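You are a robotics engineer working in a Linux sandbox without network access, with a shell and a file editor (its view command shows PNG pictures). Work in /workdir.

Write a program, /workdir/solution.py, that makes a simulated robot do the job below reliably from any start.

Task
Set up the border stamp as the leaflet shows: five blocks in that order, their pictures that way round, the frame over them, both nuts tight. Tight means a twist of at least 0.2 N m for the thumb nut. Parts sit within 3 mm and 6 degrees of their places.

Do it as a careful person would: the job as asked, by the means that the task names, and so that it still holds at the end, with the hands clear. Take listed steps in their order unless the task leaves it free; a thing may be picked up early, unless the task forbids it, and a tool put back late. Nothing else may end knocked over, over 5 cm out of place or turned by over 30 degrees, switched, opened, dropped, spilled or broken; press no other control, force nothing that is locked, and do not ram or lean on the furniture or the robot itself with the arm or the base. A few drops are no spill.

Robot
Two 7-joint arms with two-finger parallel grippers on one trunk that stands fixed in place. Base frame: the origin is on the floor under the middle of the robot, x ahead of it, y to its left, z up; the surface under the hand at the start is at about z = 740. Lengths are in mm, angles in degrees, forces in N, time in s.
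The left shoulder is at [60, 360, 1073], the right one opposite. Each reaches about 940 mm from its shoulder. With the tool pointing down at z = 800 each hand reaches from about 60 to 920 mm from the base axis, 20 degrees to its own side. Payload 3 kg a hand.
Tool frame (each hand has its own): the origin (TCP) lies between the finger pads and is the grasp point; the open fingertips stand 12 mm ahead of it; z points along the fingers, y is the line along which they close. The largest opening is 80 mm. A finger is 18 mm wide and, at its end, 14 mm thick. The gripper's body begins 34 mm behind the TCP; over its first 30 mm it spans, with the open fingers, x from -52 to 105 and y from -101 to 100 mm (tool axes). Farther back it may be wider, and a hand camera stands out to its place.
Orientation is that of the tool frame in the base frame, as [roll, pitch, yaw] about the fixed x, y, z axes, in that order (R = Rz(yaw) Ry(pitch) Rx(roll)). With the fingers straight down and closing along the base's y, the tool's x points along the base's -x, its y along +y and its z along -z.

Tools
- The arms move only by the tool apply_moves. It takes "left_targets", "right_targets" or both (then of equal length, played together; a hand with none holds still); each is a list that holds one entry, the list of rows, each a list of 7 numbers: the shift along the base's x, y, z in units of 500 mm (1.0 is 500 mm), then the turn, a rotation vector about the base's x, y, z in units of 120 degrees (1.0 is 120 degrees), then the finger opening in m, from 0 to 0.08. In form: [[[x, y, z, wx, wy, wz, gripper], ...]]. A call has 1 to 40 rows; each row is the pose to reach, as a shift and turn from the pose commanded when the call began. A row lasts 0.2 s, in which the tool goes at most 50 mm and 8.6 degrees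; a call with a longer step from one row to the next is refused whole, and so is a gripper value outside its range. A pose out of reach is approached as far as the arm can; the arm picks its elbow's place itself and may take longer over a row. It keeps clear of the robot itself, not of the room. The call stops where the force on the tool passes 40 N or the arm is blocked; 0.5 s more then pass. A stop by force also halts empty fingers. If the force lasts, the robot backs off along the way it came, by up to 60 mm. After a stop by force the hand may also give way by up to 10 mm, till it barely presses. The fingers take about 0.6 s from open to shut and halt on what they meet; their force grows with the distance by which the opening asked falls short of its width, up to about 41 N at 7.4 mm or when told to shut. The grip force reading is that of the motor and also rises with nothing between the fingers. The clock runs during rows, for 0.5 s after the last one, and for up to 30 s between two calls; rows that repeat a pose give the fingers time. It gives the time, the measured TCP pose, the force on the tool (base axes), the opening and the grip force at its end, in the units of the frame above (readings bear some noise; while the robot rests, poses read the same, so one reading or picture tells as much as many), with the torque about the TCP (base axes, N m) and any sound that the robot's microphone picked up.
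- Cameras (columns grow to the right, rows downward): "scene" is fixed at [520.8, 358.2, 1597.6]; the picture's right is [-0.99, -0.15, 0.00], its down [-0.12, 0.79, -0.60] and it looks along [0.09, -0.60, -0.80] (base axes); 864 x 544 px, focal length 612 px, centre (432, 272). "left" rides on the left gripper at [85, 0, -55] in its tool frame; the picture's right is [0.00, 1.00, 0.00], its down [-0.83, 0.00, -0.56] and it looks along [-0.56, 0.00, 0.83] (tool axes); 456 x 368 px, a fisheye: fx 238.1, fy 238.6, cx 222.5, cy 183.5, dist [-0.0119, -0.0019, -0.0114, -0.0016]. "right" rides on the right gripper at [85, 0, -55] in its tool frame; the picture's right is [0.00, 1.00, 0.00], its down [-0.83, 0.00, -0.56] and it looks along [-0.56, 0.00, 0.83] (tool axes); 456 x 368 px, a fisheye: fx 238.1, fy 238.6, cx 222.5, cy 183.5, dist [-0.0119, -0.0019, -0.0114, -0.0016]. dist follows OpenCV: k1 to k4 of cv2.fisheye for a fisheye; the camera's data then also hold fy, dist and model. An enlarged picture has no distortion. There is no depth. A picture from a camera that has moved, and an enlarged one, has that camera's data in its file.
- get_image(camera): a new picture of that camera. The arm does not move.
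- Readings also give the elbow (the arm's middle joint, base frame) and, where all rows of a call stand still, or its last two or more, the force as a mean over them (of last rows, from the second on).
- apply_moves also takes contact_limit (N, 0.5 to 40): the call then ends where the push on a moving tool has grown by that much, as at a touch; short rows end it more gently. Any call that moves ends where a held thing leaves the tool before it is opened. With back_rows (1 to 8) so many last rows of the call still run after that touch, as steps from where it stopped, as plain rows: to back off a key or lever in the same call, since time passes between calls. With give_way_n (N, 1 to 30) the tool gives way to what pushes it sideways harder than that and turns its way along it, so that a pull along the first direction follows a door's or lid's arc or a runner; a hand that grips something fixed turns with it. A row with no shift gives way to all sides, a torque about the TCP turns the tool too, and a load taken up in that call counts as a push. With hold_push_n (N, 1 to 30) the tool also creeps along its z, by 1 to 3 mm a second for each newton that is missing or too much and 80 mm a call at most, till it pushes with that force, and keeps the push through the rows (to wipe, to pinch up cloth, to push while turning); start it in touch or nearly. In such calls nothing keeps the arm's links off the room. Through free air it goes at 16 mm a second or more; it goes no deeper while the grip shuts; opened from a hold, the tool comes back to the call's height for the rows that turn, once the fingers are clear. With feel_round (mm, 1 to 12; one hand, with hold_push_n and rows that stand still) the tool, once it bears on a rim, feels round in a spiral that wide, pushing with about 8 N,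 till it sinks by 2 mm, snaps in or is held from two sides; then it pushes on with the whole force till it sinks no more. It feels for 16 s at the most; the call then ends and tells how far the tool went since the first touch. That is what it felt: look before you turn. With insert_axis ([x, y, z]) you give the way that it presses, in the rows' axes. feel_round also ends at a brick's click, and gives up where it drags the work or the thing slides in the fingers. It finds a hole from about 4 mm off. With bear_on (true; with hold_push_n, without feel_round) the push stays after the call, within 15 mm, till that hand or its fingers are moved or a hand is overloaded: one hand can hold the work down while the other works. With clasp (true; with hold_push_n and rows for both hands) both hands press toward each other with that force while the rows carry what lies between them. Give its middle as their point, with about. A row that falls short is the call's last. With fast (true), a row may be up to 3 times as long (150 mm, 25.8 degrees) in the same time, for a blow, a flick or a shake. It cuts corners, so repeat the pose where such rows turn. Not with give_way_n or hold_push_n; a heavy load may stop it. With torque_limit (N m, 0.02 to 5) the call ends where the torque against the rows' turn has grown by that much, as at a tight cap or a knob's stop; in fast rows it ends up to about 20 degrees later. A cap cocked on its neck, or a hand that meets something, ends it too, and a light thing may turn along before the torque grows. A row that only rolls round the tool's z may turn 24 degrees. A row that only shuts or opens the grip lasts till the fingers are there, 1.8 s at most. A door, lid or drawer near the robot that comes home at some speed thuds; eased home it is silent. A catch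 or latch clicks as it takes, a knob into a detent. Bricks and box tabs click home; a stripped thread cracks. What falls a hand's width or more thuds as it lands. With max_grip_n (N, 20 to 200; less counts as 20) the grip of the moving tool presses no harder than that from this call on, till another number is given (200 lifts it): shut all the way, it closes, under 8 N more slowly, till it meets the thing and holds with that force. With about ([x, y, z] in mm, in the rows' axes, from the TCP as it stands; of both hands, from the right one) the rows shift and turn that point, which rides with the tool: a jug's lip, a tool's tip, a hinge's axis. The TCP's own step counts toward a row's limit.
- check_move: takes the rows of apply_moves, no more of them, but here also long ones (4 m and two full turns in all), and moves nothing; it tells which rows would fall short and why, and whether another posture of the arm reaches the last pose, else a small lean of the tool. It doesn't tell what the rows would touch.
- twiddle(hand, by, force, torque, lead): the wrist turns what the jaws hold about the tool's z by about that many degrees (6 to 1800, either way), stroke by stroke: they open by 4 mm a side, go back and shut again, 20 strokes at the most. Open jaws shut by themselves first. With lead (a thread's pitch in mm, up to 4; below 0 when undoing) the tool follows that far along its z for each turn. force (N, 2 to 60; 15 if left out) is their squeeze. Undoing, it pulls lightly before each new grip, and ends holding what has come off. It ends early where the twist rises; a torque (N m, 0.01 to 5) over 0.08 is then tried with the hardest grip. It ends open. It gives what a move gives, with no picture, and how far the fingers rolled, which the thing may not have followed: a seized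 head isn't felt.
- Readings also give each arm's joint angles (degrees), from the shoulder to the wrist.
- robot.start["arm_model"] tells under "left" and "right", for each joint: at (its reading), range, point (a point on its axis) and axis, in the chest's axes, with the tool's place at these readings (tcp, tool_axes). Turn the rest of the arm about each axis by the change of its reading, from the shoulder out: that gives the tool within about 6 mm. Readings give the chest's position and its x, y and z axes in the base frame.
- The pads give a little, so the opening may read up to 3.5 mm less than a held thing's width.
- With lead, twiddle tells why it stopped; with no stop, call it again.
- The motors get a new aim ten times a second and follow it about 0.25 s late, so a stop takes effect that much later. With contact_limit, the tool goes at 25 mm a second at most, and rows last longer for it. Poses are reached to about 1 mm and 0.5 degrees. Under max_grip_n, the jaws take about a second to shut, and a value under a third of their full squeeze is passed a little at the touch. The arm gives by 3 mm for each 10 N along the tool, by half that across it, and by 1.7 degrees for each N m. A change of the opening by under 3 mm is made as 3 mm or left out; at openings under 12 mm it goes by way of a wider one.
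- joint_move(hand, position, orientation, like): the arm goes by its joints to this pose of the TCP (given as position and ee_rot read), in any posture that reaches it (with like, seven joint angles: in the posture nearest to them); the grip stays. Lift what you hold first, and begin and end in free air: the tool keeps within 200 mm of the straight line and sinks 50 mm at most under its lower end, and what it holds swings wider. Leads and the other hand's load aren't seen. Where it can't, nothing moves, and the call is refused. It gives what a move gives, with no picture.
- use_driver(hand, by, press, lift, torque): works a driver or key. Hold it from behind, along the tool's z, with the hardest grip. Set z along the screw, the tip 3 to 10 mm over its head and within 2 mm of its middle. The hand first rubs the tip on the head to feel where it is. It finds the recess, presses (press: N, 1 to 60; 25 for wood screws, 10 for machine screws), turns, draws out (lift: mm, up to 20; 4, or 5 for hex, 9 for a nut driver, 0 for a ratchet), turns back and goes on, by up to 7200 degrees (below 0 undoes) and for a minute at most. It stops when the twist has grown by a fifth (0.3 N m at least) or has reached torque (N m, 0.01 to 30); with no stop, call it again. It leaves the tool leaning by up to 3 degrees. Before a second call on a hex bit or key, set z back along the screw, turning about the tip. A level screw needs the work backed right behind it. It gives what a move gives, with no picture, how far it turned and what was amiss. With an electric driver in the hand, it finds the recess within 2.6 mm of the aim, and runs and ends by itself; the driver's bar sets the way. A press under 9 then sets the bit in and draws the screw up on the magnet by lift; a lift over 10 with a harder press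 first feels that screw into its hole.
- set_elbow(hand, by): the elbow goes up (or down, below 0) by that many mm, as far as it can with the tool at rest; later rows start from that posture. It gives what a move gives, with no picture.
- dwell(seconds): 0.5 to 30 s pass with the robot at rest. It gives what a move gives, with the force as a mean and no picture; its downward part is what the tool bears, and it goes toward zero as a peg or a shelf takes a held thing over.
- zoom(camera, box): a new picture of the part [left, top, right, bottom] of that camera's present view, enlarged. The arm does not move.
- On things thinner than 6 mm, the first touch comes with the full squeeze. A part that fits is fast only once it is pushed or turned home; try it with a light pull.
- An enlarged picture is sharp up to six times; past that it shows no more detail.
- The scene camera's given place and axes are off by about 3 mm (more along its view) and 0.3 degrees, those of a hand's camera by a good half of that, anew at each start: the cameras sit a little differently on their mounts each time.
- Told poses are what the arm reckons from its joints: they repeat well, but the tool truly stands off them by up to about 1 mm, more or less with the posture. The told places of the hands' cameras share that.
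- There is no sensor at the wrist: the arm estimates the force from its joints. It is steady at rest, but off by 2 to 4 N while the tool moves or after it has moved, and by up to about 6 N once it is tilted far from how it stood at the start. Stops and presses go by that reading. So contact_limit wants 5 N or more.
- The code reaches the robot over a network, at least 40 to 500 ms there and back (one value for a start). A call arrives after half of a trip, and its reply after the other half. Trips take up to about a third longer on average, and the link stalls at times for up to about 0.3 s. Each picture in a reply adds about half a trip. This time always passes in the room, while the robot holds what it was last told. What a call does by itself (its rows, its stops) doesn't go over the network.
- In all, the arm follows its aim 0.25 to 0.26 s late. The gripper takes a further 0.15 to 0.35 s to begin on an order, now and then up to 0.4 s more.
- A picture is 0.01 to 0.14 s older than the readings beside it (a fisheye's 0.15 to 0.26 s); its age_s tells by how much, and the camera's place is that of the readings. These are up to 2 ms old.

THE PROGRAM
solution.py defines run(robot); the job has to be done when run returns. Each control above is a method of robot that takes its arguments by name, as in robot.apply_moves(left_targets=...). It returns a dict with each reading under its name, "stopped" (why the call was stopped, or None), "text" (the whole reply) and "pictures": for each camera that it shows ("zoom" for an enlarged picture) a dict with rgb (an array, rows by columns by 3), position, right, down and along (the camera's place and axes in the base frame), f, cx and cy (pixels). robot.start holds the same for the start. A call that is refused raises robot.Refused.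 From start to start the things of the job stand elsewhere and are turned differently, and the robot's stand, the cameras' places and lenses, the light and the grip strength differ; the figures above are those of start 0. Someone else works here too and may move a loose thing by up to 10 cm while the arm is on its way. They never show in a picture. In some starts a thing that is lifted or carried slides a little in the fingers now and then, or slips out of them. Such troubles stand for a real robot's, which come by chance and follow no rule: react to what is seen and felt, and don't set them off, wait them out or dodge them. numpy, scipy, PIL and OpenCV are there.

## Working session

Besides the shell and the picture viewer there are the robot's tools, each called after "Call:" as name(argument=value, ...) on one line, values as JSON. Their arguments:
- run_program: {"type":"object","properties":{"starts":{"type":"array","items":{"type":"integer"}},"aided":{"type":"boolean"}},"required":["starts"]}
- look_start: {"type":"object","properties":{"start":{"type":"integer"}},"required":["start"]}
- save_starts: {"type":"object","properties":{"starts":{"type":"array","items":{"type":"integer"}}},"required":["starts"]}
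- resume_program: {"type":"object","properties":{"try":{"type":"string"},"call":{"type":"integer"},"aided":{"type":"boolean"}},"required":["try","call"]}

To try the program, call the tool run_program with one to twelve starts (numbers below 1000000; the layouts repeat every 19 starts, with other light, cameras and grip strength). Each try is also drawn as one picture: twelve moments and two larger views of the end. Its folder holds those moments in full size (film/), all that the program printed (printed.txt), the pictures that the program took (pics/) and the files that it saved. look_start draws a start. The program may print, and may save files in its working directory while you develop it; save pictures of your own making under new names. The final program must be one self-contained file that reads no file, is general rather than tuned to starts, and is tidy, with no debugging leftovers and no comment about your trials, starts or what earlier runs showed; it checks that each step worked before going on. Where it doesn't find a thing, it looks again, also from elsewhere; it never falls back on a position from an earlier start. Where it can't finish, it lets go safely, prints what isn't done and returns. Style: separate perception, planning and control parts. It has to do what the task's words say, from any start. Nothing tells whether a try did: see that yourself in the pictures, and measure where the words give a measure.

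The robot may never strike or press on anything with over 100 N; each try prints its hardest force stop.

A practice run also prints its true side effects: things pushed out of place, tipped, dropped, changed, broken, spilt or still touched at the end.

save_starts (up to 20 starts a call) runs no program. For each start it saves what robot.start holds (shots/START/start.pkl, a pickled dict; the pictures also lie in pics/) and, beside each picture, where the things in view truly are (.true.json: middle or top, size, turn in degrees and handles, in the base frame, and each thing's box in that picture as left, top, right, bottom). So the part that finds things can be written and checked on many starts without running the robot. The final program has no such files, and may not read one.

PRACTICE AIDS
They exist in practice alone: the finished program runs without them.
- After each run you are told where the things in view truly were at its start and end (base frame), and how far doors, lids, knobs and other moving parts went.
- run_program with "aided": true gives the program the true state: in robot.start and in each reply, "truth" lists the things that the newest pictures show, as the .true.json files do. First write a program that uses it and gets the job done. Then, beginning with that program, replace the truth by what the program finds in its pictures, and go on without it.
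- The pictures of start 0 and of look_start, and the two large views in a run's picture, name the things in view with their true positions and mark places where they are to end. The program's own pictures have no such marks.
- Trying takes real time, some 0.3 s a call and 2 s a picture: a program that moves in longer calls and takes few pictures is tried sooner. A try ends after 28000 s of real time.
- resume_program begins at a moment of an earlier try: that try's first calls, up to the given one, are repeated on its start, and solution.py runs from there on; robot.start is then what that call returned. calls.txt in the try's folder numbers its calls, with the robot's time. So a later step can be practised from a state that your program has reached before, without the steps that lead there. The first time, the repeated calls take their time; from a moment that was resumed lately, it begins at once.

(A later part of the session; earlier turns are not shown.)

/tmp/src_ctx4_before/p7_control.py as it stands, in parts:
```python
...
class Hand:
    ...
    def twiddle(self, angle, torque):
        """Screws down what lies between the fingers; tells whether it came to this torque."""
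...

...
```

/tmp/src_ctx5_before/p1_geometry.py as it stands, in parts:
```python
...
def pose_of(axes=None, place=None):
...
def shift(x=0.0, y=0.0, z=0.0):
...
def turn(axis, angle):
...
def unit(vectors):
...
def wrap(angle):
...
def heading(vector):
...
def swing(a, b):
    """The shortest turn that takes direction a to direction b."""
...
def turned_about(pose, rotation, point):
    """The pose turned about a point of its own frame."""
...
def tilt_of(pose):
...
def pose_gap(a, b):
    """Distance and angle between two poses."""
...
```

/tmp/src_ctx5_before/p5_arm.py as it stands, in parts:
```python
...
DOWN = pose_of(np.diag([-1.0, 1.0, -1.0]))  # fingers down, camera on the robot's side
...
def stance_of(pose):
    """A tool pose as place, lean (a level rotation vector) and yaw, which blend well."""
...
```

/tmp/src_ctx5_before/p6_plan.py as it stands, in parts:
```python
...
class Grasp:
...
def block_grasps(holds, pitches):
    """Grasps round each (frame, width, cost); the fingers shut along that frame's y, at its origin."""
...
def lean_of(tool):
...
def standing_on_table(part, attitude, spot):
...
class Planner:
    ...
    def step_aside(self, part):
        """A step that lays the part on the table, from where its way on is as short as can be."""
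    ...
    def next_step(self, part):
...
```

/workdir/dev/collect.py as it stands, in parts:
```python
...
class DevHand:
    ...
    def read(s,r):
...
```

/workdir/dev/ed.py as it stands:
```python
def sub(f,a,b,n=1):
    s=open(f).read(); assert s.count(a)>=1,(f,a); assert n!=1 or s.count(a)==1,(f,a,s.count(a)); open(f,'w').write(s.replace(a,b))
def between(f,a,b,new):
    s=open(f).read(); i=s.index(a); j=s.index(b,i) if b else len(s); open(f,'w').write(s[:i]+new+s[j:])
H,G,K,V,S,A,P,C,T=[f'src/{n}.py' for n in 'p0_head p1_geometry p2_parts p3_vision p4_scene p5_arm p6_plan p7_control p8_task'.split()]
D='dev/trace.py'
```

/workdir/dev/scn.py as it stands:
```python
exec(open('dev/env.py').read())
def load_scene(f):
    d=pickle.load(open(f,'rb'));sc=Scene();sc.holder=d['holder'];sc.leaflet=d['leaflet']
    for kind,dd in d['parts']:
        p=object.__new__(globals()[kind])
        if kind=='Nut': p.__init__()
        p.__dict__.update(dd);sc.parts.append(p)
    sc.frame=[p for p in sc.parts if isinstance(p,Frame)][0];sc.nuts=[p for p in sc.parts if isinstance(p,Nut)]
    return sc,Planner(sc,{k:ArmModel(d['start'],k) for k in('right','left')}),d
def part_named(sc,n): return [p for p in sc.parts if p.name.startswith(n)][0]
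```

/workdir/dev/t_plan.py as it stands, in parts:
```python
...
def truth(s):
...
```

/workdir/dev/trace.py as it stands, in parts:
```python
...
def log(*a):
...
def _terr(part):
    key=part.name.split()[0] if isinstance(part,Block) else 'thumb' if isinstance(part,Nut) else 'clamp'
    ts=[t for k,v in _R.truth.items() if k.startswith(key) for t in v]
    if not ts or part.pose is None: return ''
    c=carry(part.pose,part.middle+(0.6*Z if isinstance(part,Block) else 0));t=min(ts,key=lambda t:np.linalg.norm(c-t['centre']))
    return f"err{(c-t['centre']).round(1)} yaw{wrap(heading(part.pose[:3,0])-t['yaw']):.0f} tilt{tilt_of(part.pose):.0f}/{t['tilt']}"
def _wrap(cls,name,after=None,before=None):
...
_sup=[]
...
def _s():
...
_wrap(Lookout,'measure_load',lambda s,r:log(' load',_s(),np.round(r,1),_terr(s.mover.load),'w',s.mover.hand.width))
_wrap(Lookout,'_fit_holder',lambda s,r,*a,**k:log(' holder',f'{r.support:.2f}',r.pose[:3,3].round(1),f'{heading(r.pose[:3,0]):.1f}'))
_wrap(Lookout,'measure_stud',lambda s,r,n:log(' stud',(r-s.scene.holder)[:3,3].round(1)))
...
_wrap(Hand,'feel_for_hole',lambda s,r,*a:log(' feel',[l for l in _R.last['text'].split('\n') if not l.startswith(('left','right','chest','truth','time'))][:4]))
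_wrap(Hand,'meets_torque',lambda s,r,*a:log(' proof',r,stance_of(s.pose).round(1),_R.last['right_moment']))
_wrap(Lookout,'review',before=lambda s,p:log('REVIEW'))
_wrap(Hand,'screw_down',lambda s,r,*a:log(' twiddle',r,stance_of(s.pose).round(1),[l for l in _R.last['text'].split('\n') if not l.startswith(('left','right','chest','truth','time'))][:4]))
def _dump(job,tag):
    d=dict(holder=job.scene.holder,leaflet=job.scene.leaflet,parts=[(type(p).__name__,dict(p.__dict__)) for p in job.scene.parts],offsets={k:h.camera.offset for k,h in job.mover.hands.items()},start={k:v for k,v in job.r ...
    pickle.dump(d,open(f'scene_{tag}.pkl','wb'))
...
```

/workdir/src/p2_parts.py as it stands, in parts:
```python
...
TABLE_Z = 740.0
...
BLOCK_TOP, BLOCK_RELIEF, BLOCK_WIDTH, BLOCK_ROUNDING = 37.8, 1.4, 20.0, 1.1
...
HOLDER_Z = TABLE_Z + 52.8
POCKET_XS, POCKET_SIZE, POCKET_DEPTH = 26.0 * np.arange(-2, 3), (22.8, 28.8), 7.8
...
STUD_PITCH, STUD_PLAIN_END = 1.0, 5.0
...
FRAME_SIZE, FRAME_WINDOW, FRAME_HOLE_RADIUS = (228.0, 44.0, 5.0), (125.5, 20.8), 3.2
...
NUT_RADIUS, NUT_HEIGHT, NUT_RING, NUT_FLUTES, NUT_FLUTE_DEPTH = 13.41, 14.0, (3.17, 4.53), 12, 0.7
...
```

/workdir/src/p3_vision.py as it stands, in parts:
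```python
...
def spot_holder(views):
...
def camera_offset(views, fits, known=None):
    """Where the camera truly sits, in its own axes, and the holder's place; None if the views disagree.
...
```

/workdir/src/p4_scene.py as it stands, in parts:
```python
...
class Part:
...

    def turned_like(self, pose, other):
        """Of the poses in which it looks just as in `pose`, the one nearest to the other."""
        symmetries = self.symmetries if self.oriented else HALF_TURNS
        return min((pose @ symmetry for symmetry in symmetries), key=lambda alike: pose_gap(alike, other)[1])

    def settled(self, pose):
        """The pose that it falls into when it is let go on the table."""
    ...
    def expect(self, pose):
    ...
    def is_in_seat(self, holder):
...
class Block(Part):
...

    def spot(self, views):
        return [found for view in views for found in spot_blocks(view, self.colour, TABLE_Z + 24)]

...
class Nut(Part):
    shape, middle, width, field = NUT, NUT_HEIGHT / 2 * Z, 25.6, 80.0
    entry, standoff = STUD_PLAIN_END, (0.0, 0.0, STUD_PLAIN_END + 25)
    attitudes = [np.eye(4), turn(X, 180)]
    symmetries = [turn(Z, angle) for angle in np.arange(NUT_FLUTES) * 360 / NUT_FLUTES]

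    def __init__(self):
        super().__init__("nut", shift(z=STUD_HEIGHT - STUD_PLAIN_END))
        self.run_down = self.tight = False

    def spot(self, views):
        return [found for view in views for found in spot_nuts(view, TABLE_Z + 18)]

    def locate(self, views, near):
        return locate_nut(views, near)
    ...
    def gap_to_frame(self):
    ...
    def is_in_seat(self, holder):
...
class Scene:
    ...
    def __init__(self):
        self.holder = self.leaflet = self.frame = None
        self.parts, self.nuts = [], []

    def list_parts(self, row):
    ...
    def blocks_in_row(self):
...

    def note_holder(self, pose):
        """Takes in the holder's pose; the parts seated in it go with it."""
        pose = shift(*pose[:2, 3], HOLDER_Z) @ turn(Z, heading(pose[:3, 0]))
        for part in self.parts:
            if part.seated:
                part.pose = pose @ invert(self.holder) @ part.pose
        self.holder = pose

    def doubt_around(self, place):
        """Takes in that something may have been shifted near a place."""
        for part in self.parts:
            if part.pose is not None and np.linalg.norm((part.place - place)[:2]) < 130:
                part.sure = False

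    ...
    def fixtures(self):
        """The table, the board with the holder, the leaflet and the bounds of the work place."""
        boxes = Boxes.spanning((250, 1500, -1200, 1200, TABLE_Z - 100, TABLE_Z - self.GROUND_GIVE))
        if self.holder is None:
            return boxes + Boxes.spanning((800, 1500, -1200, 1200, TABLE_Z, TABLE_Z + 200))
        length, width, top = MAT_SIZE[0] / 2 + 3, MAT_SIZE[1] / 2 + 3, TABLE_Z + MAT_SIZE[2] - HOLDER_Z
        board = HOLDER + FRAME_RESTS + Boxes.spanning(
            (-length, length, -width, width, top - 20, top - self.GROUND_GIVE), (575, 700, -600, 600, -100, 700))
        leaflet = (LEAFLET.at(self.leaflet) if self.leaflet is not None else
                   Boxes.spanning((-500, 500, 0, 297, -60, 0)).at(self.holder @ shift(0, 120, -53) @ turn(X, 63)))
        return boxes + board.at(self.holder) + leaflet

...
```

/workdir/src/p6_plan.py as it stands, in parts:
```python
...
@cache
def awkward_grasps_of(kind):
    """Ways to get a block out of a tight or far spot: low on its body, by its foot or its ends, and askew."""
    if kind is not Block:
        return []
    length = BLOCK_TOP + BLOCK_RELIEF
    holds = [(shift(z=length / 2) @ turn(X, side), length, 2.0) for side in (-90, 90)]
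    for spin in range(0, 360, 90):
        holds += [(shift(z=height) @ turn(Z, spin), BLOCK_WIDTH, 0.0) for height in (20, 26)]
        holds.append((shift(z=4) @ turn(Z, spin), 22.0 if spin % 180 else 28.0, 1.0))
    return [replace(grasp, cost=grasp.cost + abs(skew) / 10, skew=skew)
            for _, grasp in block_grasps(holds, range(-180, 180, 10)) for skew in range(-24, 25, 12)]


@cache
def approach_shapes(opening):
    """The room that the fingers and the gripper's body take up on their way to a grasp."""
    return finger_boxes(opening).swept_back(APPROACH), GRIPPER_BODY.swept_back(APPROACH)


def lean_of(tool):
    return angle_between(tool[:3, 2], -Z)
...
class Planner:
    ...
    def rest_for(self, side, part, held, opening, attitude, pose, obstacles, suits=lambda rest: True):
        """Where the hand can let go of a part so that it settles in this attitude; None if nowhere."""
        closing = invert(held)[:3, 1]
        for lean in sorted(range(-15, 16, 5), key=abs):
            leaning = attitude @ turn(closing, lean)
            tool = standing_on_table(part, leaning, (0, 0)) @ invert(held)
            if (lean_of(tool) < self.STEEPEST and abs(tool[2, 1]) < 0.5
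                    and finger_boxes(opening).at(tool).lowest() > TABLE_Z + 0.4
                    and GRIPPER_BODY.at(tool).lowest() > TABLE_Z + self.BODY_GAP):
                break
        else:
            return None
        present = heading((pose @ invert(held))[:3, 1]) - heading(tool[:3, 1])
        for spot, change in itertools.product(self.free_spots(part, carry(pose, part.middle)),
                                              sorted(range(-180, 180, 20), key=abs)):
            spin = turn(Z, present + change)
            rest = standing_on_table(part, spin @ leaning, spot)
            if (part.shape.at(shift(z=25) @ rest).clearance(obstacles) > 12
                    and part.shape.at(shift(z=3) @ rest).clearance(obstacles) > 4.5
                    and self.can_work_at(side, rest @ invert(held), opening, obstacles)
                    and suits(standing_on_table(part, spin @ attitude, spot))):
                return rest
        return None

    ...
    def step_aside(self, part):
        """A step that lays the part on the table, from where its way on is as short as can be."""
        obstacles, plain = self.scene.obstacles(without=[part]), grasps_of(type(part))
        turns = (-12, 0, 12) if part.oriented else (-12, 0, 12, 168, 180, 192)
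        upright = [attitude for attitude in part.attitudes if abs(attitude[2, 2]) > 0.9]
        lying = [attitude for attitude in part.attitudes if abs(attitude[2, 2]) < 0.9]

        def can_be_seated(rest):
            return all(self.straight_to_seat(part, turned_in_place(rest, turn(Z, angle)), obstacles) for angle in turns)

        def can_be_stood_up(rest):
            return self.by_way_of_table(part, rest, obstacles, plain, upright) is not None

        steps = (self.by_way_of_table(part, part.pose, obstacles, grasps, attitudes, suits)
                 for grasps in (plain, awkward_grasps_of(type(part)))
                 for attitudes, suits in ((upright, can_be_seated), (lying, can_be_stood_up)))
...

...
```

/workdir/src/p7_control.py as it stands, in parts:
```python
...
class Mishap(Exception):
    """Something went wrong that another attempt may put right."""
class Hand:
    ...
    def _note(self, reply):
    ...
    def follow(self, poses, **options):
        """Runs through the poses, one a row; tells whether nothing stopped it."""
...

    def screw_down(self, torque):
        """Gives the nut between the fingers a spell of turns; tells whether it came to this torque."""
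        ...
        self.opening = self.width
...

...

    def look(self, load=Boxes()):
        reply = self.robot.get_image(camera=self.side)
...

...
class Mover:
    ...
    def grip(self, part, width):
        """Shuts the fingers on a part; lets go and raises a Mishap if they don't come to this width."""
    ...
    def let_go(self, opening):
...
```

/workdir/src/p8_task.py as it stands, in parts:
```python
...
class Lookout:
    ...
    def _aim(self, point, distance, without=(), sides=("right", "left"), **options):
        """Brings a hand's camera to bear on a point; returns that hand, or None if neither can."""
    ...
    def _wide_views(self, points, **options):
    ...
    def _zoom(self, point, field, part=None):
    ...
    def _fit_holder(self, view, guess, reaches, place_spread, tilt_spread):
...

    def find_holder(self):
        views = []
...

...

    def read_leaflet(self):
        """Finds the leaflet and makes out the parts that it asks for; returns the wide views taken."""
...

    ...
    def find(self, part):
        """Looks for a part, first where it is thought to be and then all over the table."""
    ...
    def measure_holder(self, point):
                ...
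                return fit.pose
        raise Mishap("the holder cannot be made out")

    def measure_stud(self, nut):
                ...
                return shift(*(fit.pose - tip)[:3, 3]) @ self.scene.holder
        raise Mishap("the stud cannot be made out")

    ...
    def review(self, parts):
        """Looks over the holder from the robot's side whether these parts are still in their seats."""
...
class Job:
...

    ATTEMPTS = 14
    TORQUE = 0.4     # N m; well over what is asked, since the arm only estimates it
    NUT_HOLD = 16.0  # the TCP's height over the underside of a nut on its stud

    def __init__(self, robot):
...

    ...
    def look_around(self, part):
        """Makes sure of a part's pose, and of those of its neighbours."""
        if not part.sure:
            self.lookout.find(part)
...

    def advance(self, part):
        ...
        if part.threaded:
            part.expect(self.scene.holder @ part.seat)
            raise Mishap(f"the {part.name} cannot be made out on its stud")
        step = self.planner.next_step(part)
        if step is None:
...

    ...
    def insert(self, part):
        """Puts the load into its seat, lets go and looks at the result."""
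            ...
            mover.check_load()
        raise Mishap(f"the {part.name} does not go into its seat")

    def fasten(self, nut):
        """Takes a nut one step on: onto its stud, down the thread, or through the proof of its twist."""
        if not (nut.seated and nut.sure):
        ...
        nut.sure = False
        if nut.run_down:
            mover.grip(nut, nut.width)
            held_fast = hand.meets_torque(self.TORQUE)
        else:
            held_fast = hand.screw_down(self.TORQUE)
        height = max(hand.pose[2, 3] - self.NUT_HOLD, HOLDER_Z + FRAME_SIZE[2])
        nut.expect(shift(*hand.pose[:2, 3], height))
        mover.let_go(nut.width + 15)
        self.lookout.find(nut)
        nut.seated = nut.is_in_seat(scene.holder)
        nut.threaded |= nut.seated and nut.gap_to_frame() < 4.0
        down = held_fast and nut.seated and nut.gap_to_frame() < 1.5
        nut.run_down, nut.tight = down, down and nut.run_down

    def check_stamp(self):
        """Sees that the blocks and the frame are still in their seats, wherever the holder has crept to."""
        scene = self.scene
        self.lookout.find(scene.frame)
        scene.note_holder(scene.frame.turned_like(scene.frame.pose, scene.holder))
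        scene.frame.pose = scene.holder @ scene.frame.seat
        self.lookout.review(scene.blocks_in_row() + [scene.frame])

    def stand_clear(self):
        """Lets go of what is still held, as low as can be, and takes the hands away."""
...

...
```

View /tmp/m.png

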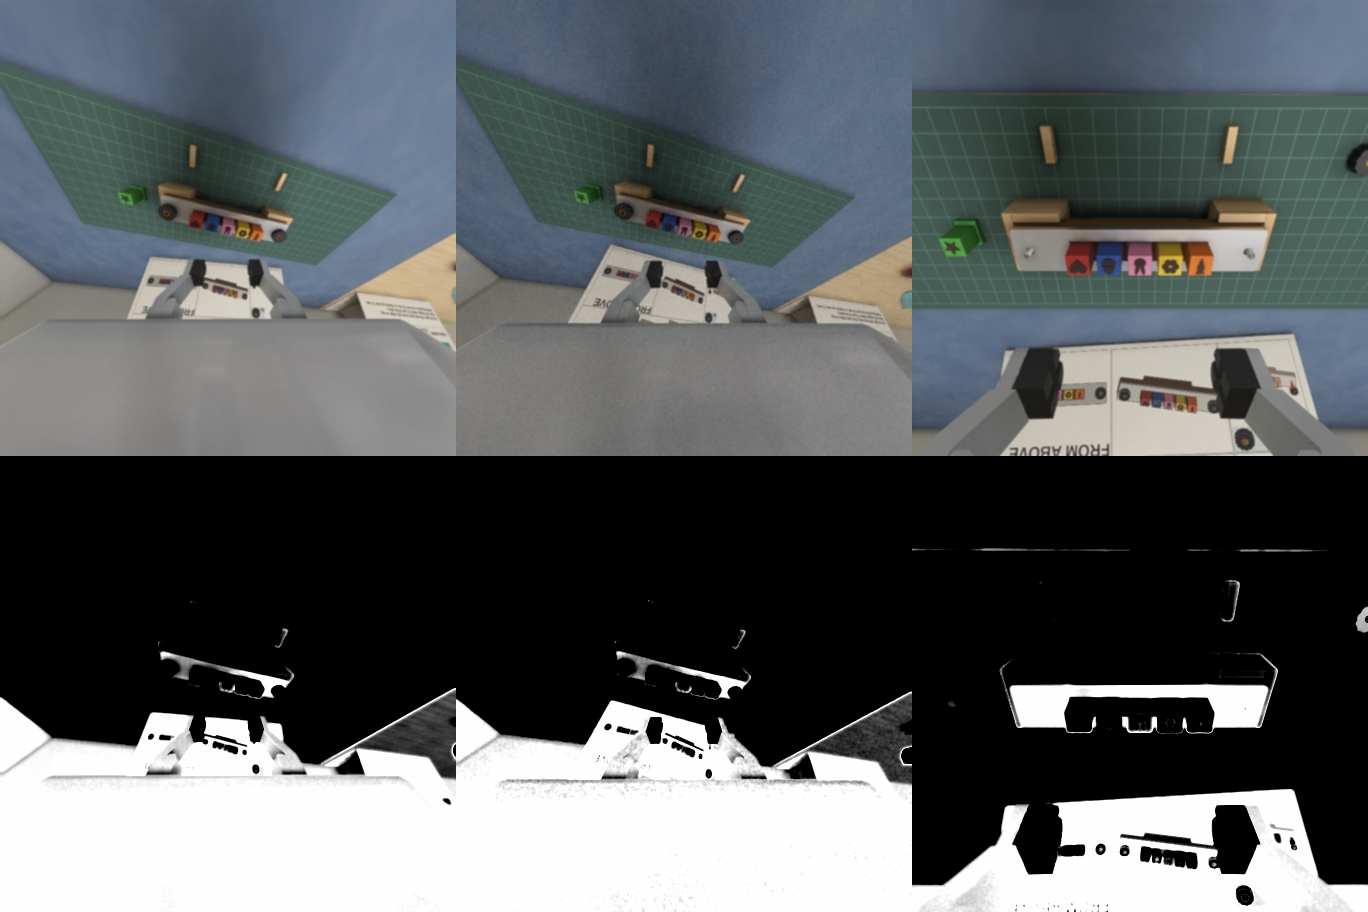

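```bash
cd /workdir && cat > /tmp/e.py <<'E'
exec(open('dev/ed.py').read())
# --- control
between(C,'    def screw_down','    def look(','''    def screw_down(self, angle):
        """Runs the nut between the fingers down its thread; tells whether it stopped short of this angle."""
        self._note(self.robot.twiddle(hand=self.side, by=min(angle, 1080.0), force=15, lead=STUD_PITCH))
        self.opening = self.width
        return bool(self.stopped)

    def meets_torque(self, torque, angle):
        """Turns what the fingers hold by up to this angle, clockwise from above; tells if it takes this torque."""
        self.follow([self.pose @ turn(Z, part * angle) for part in np.linspace(0.05, 1, 20)], torque_limit=torque)
        return "torque grew" in self.stopped

''')
# --- scene
sub(S,'''    attitudes = [np.eye(4), turn(X, 180)]
    symmetries = [turn(Z, angle) for angle in np.arange(NUT_FLUTES) * 360 / NUT_FLUTES]
''','''    symmetries = [turn(Z, angle) for angle in np.arange(NUT_FLUTES) * 360 / NUT_FLUTES]
    attitudes = [np.eye(4), *(turn(Y, 90) @ symmetry for symmetry in symmetries), turn(X, 180)]
''')
sub(S,'''    def spot(self, views):
        return [found for view in views for found in spot_nuts''','''    def turned_like(self, pose, other):
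        return pose_of((swing(other[:3, 2], pose[:3, 2]) @ other)[:3, :3], pose[:3, 3])

    def spot(self, views):
        return [found for view in views for found in spot_nuts''')
sub(S,'''        self.holder = self.leaflet = self.frame = None
''','''        self.holder = self.leaflet = self.frame = None
        self.holder_sure = False
''')
between(S,'    def note_holder','    def doubt_around','''    def note_holder(self, pose):
        """Takes in the holder's pose. The parts in it go with it, and after a long way all parts are in doubt."""
        pose = shift(*pose[:2, 3], HOLDER_Z) @ turn(Z, heading(pose[:3, 0]))
        for part in self.parts:
            sure = part.sure and max(pose_gap(pose, self.holder)) < 4.0
            if part.pose is not None and (part.seated or part.threaded):
                seat = part.turned_like(pose @ part.seat, part.pose)
                part.expect(shift(z=part.pose[2, 3] - seat[2, 3]) @ seat)
            part.sure = sure
        self.holder = pose

''')
sub(S,'(575, 700, -600, 600, -100, 700))','(594, 700, -600, 600, -100, 700))')
# --- plan
between(P,'''@cache
def awkward_grasps_of''','''@cache
def approach_shapes''','''@cache
def awkward_grasps_of(kind):
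    """Ways to get a part out of a tight or far spot, or off its back."""
    if kind is Block:  # low on its body, by its foot or its ends, and askew
        length = BLOCK_TOP + BLOCK_RELIEF
        holds = [(shift(z=length / 2) @ turn(X, side), length, 2.0) for side in (-90, 90)]
        for spin in range(0, 360, 90):
            holds += [(shift(z=height) @ turn(Z, spin), BLOCK_WIDTH, 0.0) for height in (20, 26)]
            holds.append((shift(z=4) @ turn(Z, spin), 22.0 if spin % 180 else 28.0, 1.0))
        return [replace(grasp, cost=grasp.cost + abs(skew) / 10, skew=skew)
                for _, grasp in block_grasps(holds, range(-180, 180, 10)) for skew in range(-24, 25, 12)]
    if kind is Nut:  # from the side of its boss, and by its faces
        holds = [(shift(z=6.5) @ symmetry, Nut.width, range(120, 241, 5)) for symmetry in Nut.symmetries]
        holds += [(shift(*Nut.middle) @ turn(X, side), NUT_HEIGHT, range(0, 360, 10)) for side in (-90, 90)]
        return [Grasp(hold @ turn(Y, pitch) @ DOWN @ shift(z=-back), width, back / 5)
                for hold, width, pitches in holds for pitch in pitches for back in (7, 10)]
    return []


''')
sub(P,'''        for lean in sorted(range(-15, 16, 5), key=abs):
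''','''        most = 25 if attitude[2, 2] > 0.9 else 15  # from this lean it still rocks back
        for lean in sorted(range(-most, most + 1, 5), key=abs):
''')
sub(P,'if abs(attitude[2, 2]) > 0.9]','if attitude[2, 2] > 0.9]')
# --- task
between(T,'    def find_holder(self):','    def read_leaflet','''    def _view_holder(self, side, yaws):
        """A picture of the whole holder and the fit to it, or None. Its pockets may mislead a single fit."""
        holder = self.scene.holder
        if not self._aim(holder[:3, 3], 175, sides=[side], elevation=65, yaws=yaws):
            return None
        view = self._zoom(holder[:3, 3], 240)
        fit = max((self._fit_holder(view, holder @ shift(x), (9, 6, 4, 2, 1, 0.5, 0.5), 20, 1)
                   for x in range(-26, 27, 13)), key=lambda fit: fit.support)
        return (view, fit) if fit.support > 0.6 else None

    def find_holder(self):
        """Finds the holder: by its own looks or, once the frame covers it, by the blocks in it."""
        scene = self.scene
        scene.holder_sure = (scene.frame is not None and scene.frame.seated and self._find_holder_by_blocks()
                             or self._find_bare_holder())
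        if not scene.holder_sure:
            raise Mishap("the holder is not to be seen")

    def _find_holder_by_blocks(self):
        first, *_, last = self.scene.blocks_in_row()
        for block in (first, last):
            self.find(block)
        row, middle = last.pose[:3, 3] - first.pose[:3, 3], (first.pose[:3, 3] + last.pose[:3, 3]) / 2
        in_pockets = abs(np.linalg.norm(row) - np.ptp(POCKET_XS)) < 4 and abs(middle[2] + POCKET_DEPTH - HOLDER_Z) < 4
        if in_pockets:
            self.scene.note_holder(shift(*middle) @ turn(Z, heading(row)))
        return in_pockets

    def _find_bare_holder(self):
        views = []
        for view in self._wide_views([np.r_[spot, TABLE_Z] for spot in self.FIRST_SPOTS]):
            views.append(view)
            guess = spot_holder(views)
            if guess is None:
                continue
            self.scene.note_holder(guess)
            if not self.mover.hands["right"].camera.calibrated:
                if self.calibrate("right"):
                    return True
            elif seen := self._view_holder("right", range(-30, 31, 15)):
                self.scene.note_holder(seen[1].pose)
                return True
        return False

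    def calibrate(self, side):
        """Finds where a hand's camera truly sits, from views of the holder; tells whether it did."""
        scene, camera = self.scene, self.mover.hands[side].camera
        first = not any(hand.camera.calibrated for hand in self.mover.hands.values())
        turns = ([0, -15], [-60, -45], [90, 75], [150, 135]) if first else (range(-120, 0, 15), range(-30, 60, 15))
        seen = [seen for seen in (self._view_holder(side, yaws) for yaws in turns) if seen is not None]
        if len(seen) < (3 if first else 1):
            return False
        views, fits = zip(*seen)
        found = camera_offset(views, fits, None if first else scene.holder[:3, 3])
        if found is not None:
            camera.offset, camera.calibrated = camera.offset + found[0], True
            if first:
                scene.note_holder(pose_of(fits[-1].pose[:3, :3], found[1]))
        return found is not None

''')
sub(T,'''        raise Mishap("the holder cannot be made out")''','''        self.scene.holder_sure = False
        raise Mishap("the holder cannot be made out")''')
sub(T,'''        raise Mishap("the stud cannot be made out")''','''        self.scene.holder_sure = False
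        raise Mishap("the stud cannot be made out")''')
sub(T,'''        raise Mishap(f"the {part.name} does not go into its seat")''','''        self.scene.holder_sure = False
        raise Mishap(f"the {part.name} does not go into its seat")''')
sub(T,'''        """Makes sure of a part's pose, and of those of its neighbours."""
''','''        """Makes sure of the poses of the holder, of a part and of its neighbours."""
        if not self.scene.holder_sure:
            self.lookout.find_holder()
''')
sub(T,'''            part.expect(self.scene.holder @ part.seat)
''','''            part.expect(self.scene.holder @ part.seat)
            self.scene.holder_sure = False
''')
sub(T,'''    TORQUE = 0.4     # N m; well over what is asked, since the arm only estimates it
    NUT_HOLD = 16.0  # the TCP's height over the underside of a nut on its stud
''','''    PROOF_TORQUE = 0.27  # N m; a nut must be felt to take this much
    FULL_TORQUE = 0.45   # N m; it is then given this much, or what the grip can pass on
    NUT_HOLD = 16.0      # the TCP's height over the underside of a nut on its stud
''')
between(T,'''        if nut.run_down:
            mover.grip''','    def stand_clear','''        if nut.run_down:
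            mover.grip(nut, nut.width)
            resists = hand.meets_torque(self.PROOF_TORQUE, 100)
            if resists:
                hand.meets_torque(self.FULL_TORQUE, 45)
        else:
            resists = hand.screw_down(360 * max(nut.gap_to_frame(), 0.0) / STUD_PITCH + 180)
        height = max(hand.pose[2, 3] - self.NUT_HOLD, HOLDER_Z + FRAME_SIZE[2])
        nut.expect(shift(*hand.pose[:2, 3], height))
        mover.let_go(nut.width + 15)
        self.lookout.find(nut)
        nut.seated = nut.is_in_seat(scene.holder)
        nut.threaded |= nut.seated and nut.gap_to_frame() < 4.0
        down = nut.seated and nut.gap_to_frame() < (2.0 if resists else 0.3)
        nut.run_down, nut.tight = down, down and resists and nut.run_down

    def check_stamp(self):
        """Sees that the blocks and the frame are still in their seats, wherever the holder has crept to."""
        self.lookout.find_holder()
        self.lookout.review(self.scene.blocks_in_row() + [self.scene.frame])

''')
sub(T,'"""Takes a nut one step on: onto its stud, down the thread, or through the proof of its twist."""','"""Takes a nut one step on: onto its stud, down the thread, or to its full twist."""')
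sub(D,"_wrap(Lookout,'_fit_holder',lambda s,r,*a,**k:log(' holder',f'{r.support:.2f}',r.pose[:3,3].round(1),f'{heading(r.pose[:3,0]):.1f}'))",
"_wrap(Lookout,'_fit_holder',lambda s,r,*a,**k:_sup.append(f'{r.support:.2f}'))\nfor _n in('_view_holder','measure_holder','find_holder'): _wrap(Lookout,_n,lambda s,r,*a,_n=_n:log(' ',_n,_s(),s.scene.holder[:3,3].round(1),f'{heading(s.scene.holder[:3,0]):.1f}',[(t['centre'][:2],t['yaw']) for t in _R.truth.get('stamp holder',[])]))")
sub(D,"log(' proof',r,stance_of(s.pose).round(1),_R.last['right_moment'])","log(' proof',a,r,stance_of(s.pose).round(1),'grip',_R.last['right_finger_force'])")
sub(D,"log(' twiddle',r,","log(' twiddle',round(a[0]),r,")
sub(D,'''return f"err{(c-t['centre']).round(1)} yaw{wrap(heading(part.pose[:3,0])-t['yaw']):.0f} tilt''','''return f"err{(c-t['centre']).round(1)} yaw{t['yaw'] if key=='thumb' else wrap(heading(part.pose[:3,0])-t['yaw']):.0f} tilt''')
sub(D,"d=dict(holder=job.scene.holder,","d=dict(holder=job.scene.holder,held=job.mover.held if job.mover.load else None,")
E
python3 /tmp/e.py; cat > /tmp/t.py <<'E'
import sys;sys.path.insert(0,'.')
exec(open('dev/scn.py').read())
sc,pl,d=load_scene('runs/021_start15/scene_survey.pkl')
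f=sc.frame;st=pl.step_aside(f);f.pose=st.rest
def chain(p,n=5):
    out=[]
    for _ in range(n):
        t0=time.time();st=pl.next_step(p)
        if st is None: out.append(f'NONE {time.time()-t0:.0f}s');break
        out.append(f"{st.side[0]} w{st.grasp.width:.0f} lean{lean_of(p.pose@st.grasp.tool):.0f}>"+('seat' if st.rest is None else f'tilt{tilt_of(st.rest):.0f}@{st.rest[:2,3].round()}')+f' {time.time()-t0:.0f}s')
        if st.rest is None: break
        p.pose=p.settled(st.rest);p.pose=turned_about(p.pose,turn(unit(rng.normal(size=3)),2),p.middle) if tilt_of(p.pose)>5 else p.pose
    return ' | '.join(out)
rng=np.random.default_rng(0)
y=part_named(sc,'yellow');print(chain(y))
for b in sc.blocks_in_row(): b.pose=sc.holder@b.seat;b.seated=True
y.seated=False
for k in range(3):
    y.pose=standing_on_table(y,turn(Z,rng.uniform(0,360))@turn(X,180),(470,-400+200*k*0));print('block upside down',chain(y))
y.pose=sc.holder@y.seat;f.pose=sc.holder@f.seat
n=part_named(sc,'right nut')
for name,att,spot in [('edge',turn(Y,90),(470,-300)),('edge',turn(Y,90),(700,-600)),('flip',turn(X,180),(470,-300)),('flip',turn(X,180),(700,-600)),('flip',turn(X,180),(500,100))]:
    n.pose=standing_on_table(n,turn(Z,rng.uniform(0,360))@att,spot);print(name,chain(n))
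for y0 in (-775,-783):
    n.pose=standing_on_table(n,turn(Y,90),(575,y0));print('wall',chain(n))
n.pose=standing_on_table(n,np.eye(4),(575,-783));print('wall flat',chain(n))
E
python3 /tmp/t.py
```

```text
r w20 lean12>tilt98@[445.   2.] 1s | r w20 lean18>tilt20@[459.   5.] 0s | r w20 lean0>seat 0s
block upside down r w20 lean50>tilt103@[ 458. -417.] 0s | r w20 lean39>tilt25@[ 461. -407.] 0s | r w20 lean0>seat 0s
block upside down r w20 lean50>tilt107@[ 461. -417.] 0s | r w20 lean33>tilt25@[ 462. -407.] 0s | r w20 lean0>seat 0s
block upside down r w20 lean50>tilt103@[ 463. -418.] 0s | r w20 lean40>tilt25@[ 463. -407.] 0s | r w20 lean0>seat 0s
edge r w26 lean40>tilt25@[ 464. -302.] 0s | r w26 lean10>seat 0s
edge r w26 lean20>tilt25@[ 464. -496.] 0s | r w26 lean0>seat 0s
flip r w26 lean25>tilt105@[ 465. -306.] 3s | r w26 lean39>tilt25@[ 464. -302.] 0s | r w26 lean10>seat 0s
flip r w26 lean25>tilt105@[ 465. -493.] 3s | r w26 lean49>tilt15@[ 465. -499.] 0s | r w26 lean0>seat 0s
flip r w26 lean25>tilt105@[457. 103.] 2s | r w26 lean38>tilt25@[461. 101.] 0s | r w26 lean0>seat 0s
wall NONE 0s
wall NONE 0s
wall flat NONE 0s
```

```bash
cd /workdir && wc -l src/* && ls runs 2>/dev/null | tail -5; ls
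```

```text
    11 src/p0_head.py
   151 src/p1_geometry.py
    41 src/p2_parts.py
   718 src/p3_vision.py
   264 src/p4_scene.py
   172 src/p5_arm.py
   308 src/p6_plan.py
   212 src/p7_control.py
   538 src/p8_task.py
  2415 total
024_start16
024_start18
024_start4
024_start5
025_start16
build.py
dev
lib0.py
mont.py
pics
runs
shots
solution.py
src
start0
summ.py
tmp.png
tmp_close.png
```

```bash
cd /workdir && cat src/p0_head.py src/p1_geometry.py src/p2_parts.py
```

```text
"""Sets up the border stamp as its leaflet shows."""

import heapq
import itertools
from dataclasses import dataclass, replace
from functools import cache, cached_property

import cv2
import numpy as np
from scipy import ndimage
from scipy.spatial.transform import Rotation


# ======================================================================================
# Geometry: poses are 4 x 4 matrices, lengths are in mm and angles in degrees
# ======================================================================================

X, Y, Z = np.eye(3)
CORNERS = np.array(list(itertools.product((-1.0, 1.0), repeat=3)))


def pose_of(axes=None, place=None):
    pose = np.eye(4)
    if axes is not None:
        pose[:3, :3] = axes
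    if place is not None:
        pose[:3, 3] = place
    return pose


def shift(x=0.0, y=0.0, z=0.0):
    return pose_of(place=(x, y, z))


def turn(axis, angle):
    return pose_of(cv2.Rodrigues(np.radians(angle) * np.asarray(axis, float))[0])


def invert(pose):
    return pose_of(pose[:3, :3].T, -pose[:3, :3].T @ pose[:3, 3])


def carry(pose, points):
    """Points given in the frame `pose`, expressed in the frame that it is given in."""
    return np.asarray(points, float) @ pose[:3, :3].T + pose[:3, 3]


def unit(vectors):
    return vectors / np.maximum(np.linalg.norm(vectors, axis=-1, keepdims=True), 1e-12)


def wrap(angle):
    return (angle + 180.0) % 360.0 - 180.0


def rotation_vector(axes):
    return Rotation.from_matrix(axes[:3, :3]).as_rotvec(degrees=True)


def angle_between(a, b):
    return float(np.degrees(np.arccos(np.clip(unit(a) @ unit(b), -1.0, 1.0))))


def heading(vector):
    return float(np.degrees(np.arctan2(vector[1], vector[0])))


def swing(a, b):
    """The shortest turn that takes direction a to direction b."""
    return turn(unit(np.cross(a, b)), angle_between(a, b))


def turned_in_place(pose, rotation):
    return pose_of(rotation[:3, :3] @ pose[:3, :3], pose[:3, 3])


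def turned_about(pose, rotation, point):
    """The pose turned about a point of its own frame."""
    return turned_in_place(pose @ shift(*point), rotation) @ shift(*-point)


def tilt_of(pose):
    return angle_between(pose[:3, 2], Z)


def pose_gap(a, b):
    """Distance and angle between two poses."""
    return (float(np.linalg.norm(a[:3, 3] - b[:3, 3])),
            float(np.linalg.norm(rotation_vector(a[:3, :3] @ b[:3, :3].T))))


def level_distance(a, b):
    return float(np.linalg.norm(a[:2, 3] - b[:2, 3]))


class Boxes:
    """A set of oriented boxes."""

    def __init__(self, poses=(), halves=()):
        self.poses = np.reshape(np.asarray(poses, float), (-1, 4, 4))
        self.halves = np.reshape(np.asarray(halves, float), (-1, 3))

    @classmethod
    def spanning(cls, *spans):
        """Boxes along the axes, each given as (x from, x to, y from, y to, z from, z to)."""
        spans = np.reshape(np.asarray(spans, float), (-1, 3, 2))
        return cls([shift(*middle) for middle in spans.mean(2)], np.ptp(spans, axis=2) / 2)

    def __add__(self, other):
        return Boxes(np.concatenate([self.poses, other.poses]),
                     np.concatenate([self.halves, other.halves]))

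    def at(self, pose):
        return Boxes(pose @ self.poses, self.halves)

    def swept_back(self, length):
        """Boxes along the axes, drawn out by this length against z."""
        return Boxes(shift(z=-length / 2) @ self.poses, self.halves + length / 2 * Z)

    def near(self, point, radius):
        local = np.einsum("nij,ni->nj", self.poses[:, :3, :3], point - self.poses[:, :3, 3])
        keep = np.linalg.norm(np.maximum(np.abs(local) - self.halves, 0), axis=1) < radius
        return Boxes(self.poses[keep], self.halves[keep])

    def lowest(self):
        return float((self.poses[:, 2, 3] - (np.abs(self.poses[:, 2, :3]) * self.halves).sum(1)).min())

    def corners(self):
        local = CORNERS[None] * self.halves[:, None]
        return np.einsum("nij,nkj->nki", self.poses[:, :3, :3], local) + self.poses[:, None, :3, 3]

    def clearance(self, other):
        """The least gap to the other boxes along their separating axes; negative in overlap."""
        if not len(self.poses) or not len(other.poses):
            return np.inf
        apart = other.poses[None, :, :3, 3] - self.poses[:, None, :3, 3]
        mine = self.poses[:, None, :3, :3].swapaxes(-1, -2)
        theirs = other.poses[None, :, :3, :3].swapaxes(-1, -2)
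        mine, theirs = np.broadcast_arrays(mine, theirs)
        crossed = np.cross(mine[:, :, :, None], theirs[:, :, None]).reshape(*apart.shape[:2], 9, 3)
        axes = np.concatenate([mine, theirs, unit(crossed + 1e-9)], axis=2)
        reach = (np.abs(axes @ mine.swapaxes(-1, -2)) * self.halves[:, None, None]).sum(-1)
        reach += (np.abs(axes @ theirs.swapaxes(-1, -2)) * other.halves[None, :, None]).sum(-1)
        return float((np.abs((axes * apart[:, :, None]).sum(-1)) - reach).max(-1).min())

    def distance(self, points):
        """How far each point lies outside the nearest box."""
        if not len(self.poses):
            return np.full(len(points), np.inf)
        local = (points[None] - self.poses[:, None, :3, 3]) @ self.poses[:, :3, :3]
        return np.linalg.norm(np.maximum(np.abs(local) - self.halves[:, None], 0), axis=2).min(0)

    def hide(self, eye, points, spare=0.5):
        """Which points lie behind a box as seen from the eye, by more than `spare`."""
        if not len(self.poses):
            return np.zeros(len(points), bool)
        length = np.linalg.norm(points - eye, axis=1)
        origin = (eye - self.poses[:, None, :3, 3]) @ self.poses[:, :3, :3]
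        rays = unit(points - eye)[None] @ self.poses[:, :3, :3] + 1e-12
        low, high = ((side * self.halves[:, None] - origin) / rays for side in (-1, 1))
        enter, leave = np.minimum(low, high).max(2), np.maximum(low, high).min(2)
        return ((enter < leave) & (enter > 0) & (enter < length - spare)).any(0)


# ======================================================================================
# The kit's dimensions
# ======================================================================================

TABLE_Z = 740.0
MAT_SIZE = (660.0, 240.0, 7.0)

# Block: origin under its foot, z toward the picture, y toward the picture's head.
BLOCK_FOOT = Boxes.spanning((-11, 11, -14, 14, 0, 8))
BLOCK = BLOCK_FOOT + Boxes.spanning((-9.95, 9.95, -9.95, 9.95, 4, 37.8))
BLOCK_TOP, BLOCK_RELIEF, BLOCK_WIDTH, BLOCK_ROUNDING = 37.8, 1.4, 20.0, 1.1
BLOCK_MIDDLE = 19.0 * Z

# Holder: origin in the middle of its top, x along it to the robot's right.
HOLDER_Z = TABLE_Z + 52.8
POCKET_XS, POCKET_SIZE, POCKET_DEPTH = 26.0 * np.arange(-2, 3), (22.8, 28.8), 7.8
STUD_XS, STUD_RADIUS, STUD_TIP_RADIUS, STUD_HEIGHT = (-100.0, 100.0), 3.0, 2.1, 16.2
STUD_PITCH, STUD_PLAIN_END = 1.0, 5.0
HOLDER = Boxes.spanning(
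    (-114, 114, -22, 22, -46, 0), (-125, -74, -33, 33, -46, -6), (74, 125, -33, 33, -46, -6),
    *[(x - 3, x + 3, -3, 3, 0, STUD_HEIGHT) for x in STUD_XS])
FRAME_RESTS = Boxes.spanning((-84, -76, -97, -67, -46, -36), (76, 84, -97, -67, -46, -36))

# Frame: origin in the middle of its underside, x along it.
FRAME_SIZE, FRAME_WINDOW, FRAME_HOLE_RADIUS = (228.0, 44.0, 5.0), (125.5, 20.8), 3.2
FRAME = Boxes.spanning((-114, 114, -22, 22, 0, 5))
FRAME_SEAT_Z = 0.2
FRAME_LEVELS = (22.0, 7.0, 57.0)  # of its top over the table: on its rests, on the table and on the holder

# Nut: a fluted wheel on a brass boss; origin in the middle of the boss's end, x toward a flute.
NUT_RADIUS, NUT_HEIGHT, NUT_RING, NUT_FLUTES, NUT_FLUTE_DEPTH = 13.41, 14.0, (3.17, 4.53), 12, 0.7
BOSS_RADIUS, BOSS_HEIGHT = 7.5, 4.0
NUT_WHEEL = Boxes([shift(z=9) @ turn(Z, angle) for angle in range(0, 180, 30)], [(12.9, 3.45, 5)] * 6)
NUT = NUT_WHEEL + Boxes([shift(z=2) @ turn(Z, angle) for angle in (0, 45)], [(5.3, 5.3, 2)] * 2)

# Leaflet: origin in the middle of its lower edge, x to the right, y up the sheet.
LEAFLET_SIZE, LEAFLET_LEAN = (420.0, 297.0), 63.0
LEAFLET_TOP_VIEW = (126.0, 67.0)  # the middle of the panel "from above"
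LEAFLET = Boxes.spanning((-210, 210, 0, 297, -60, 0))
```

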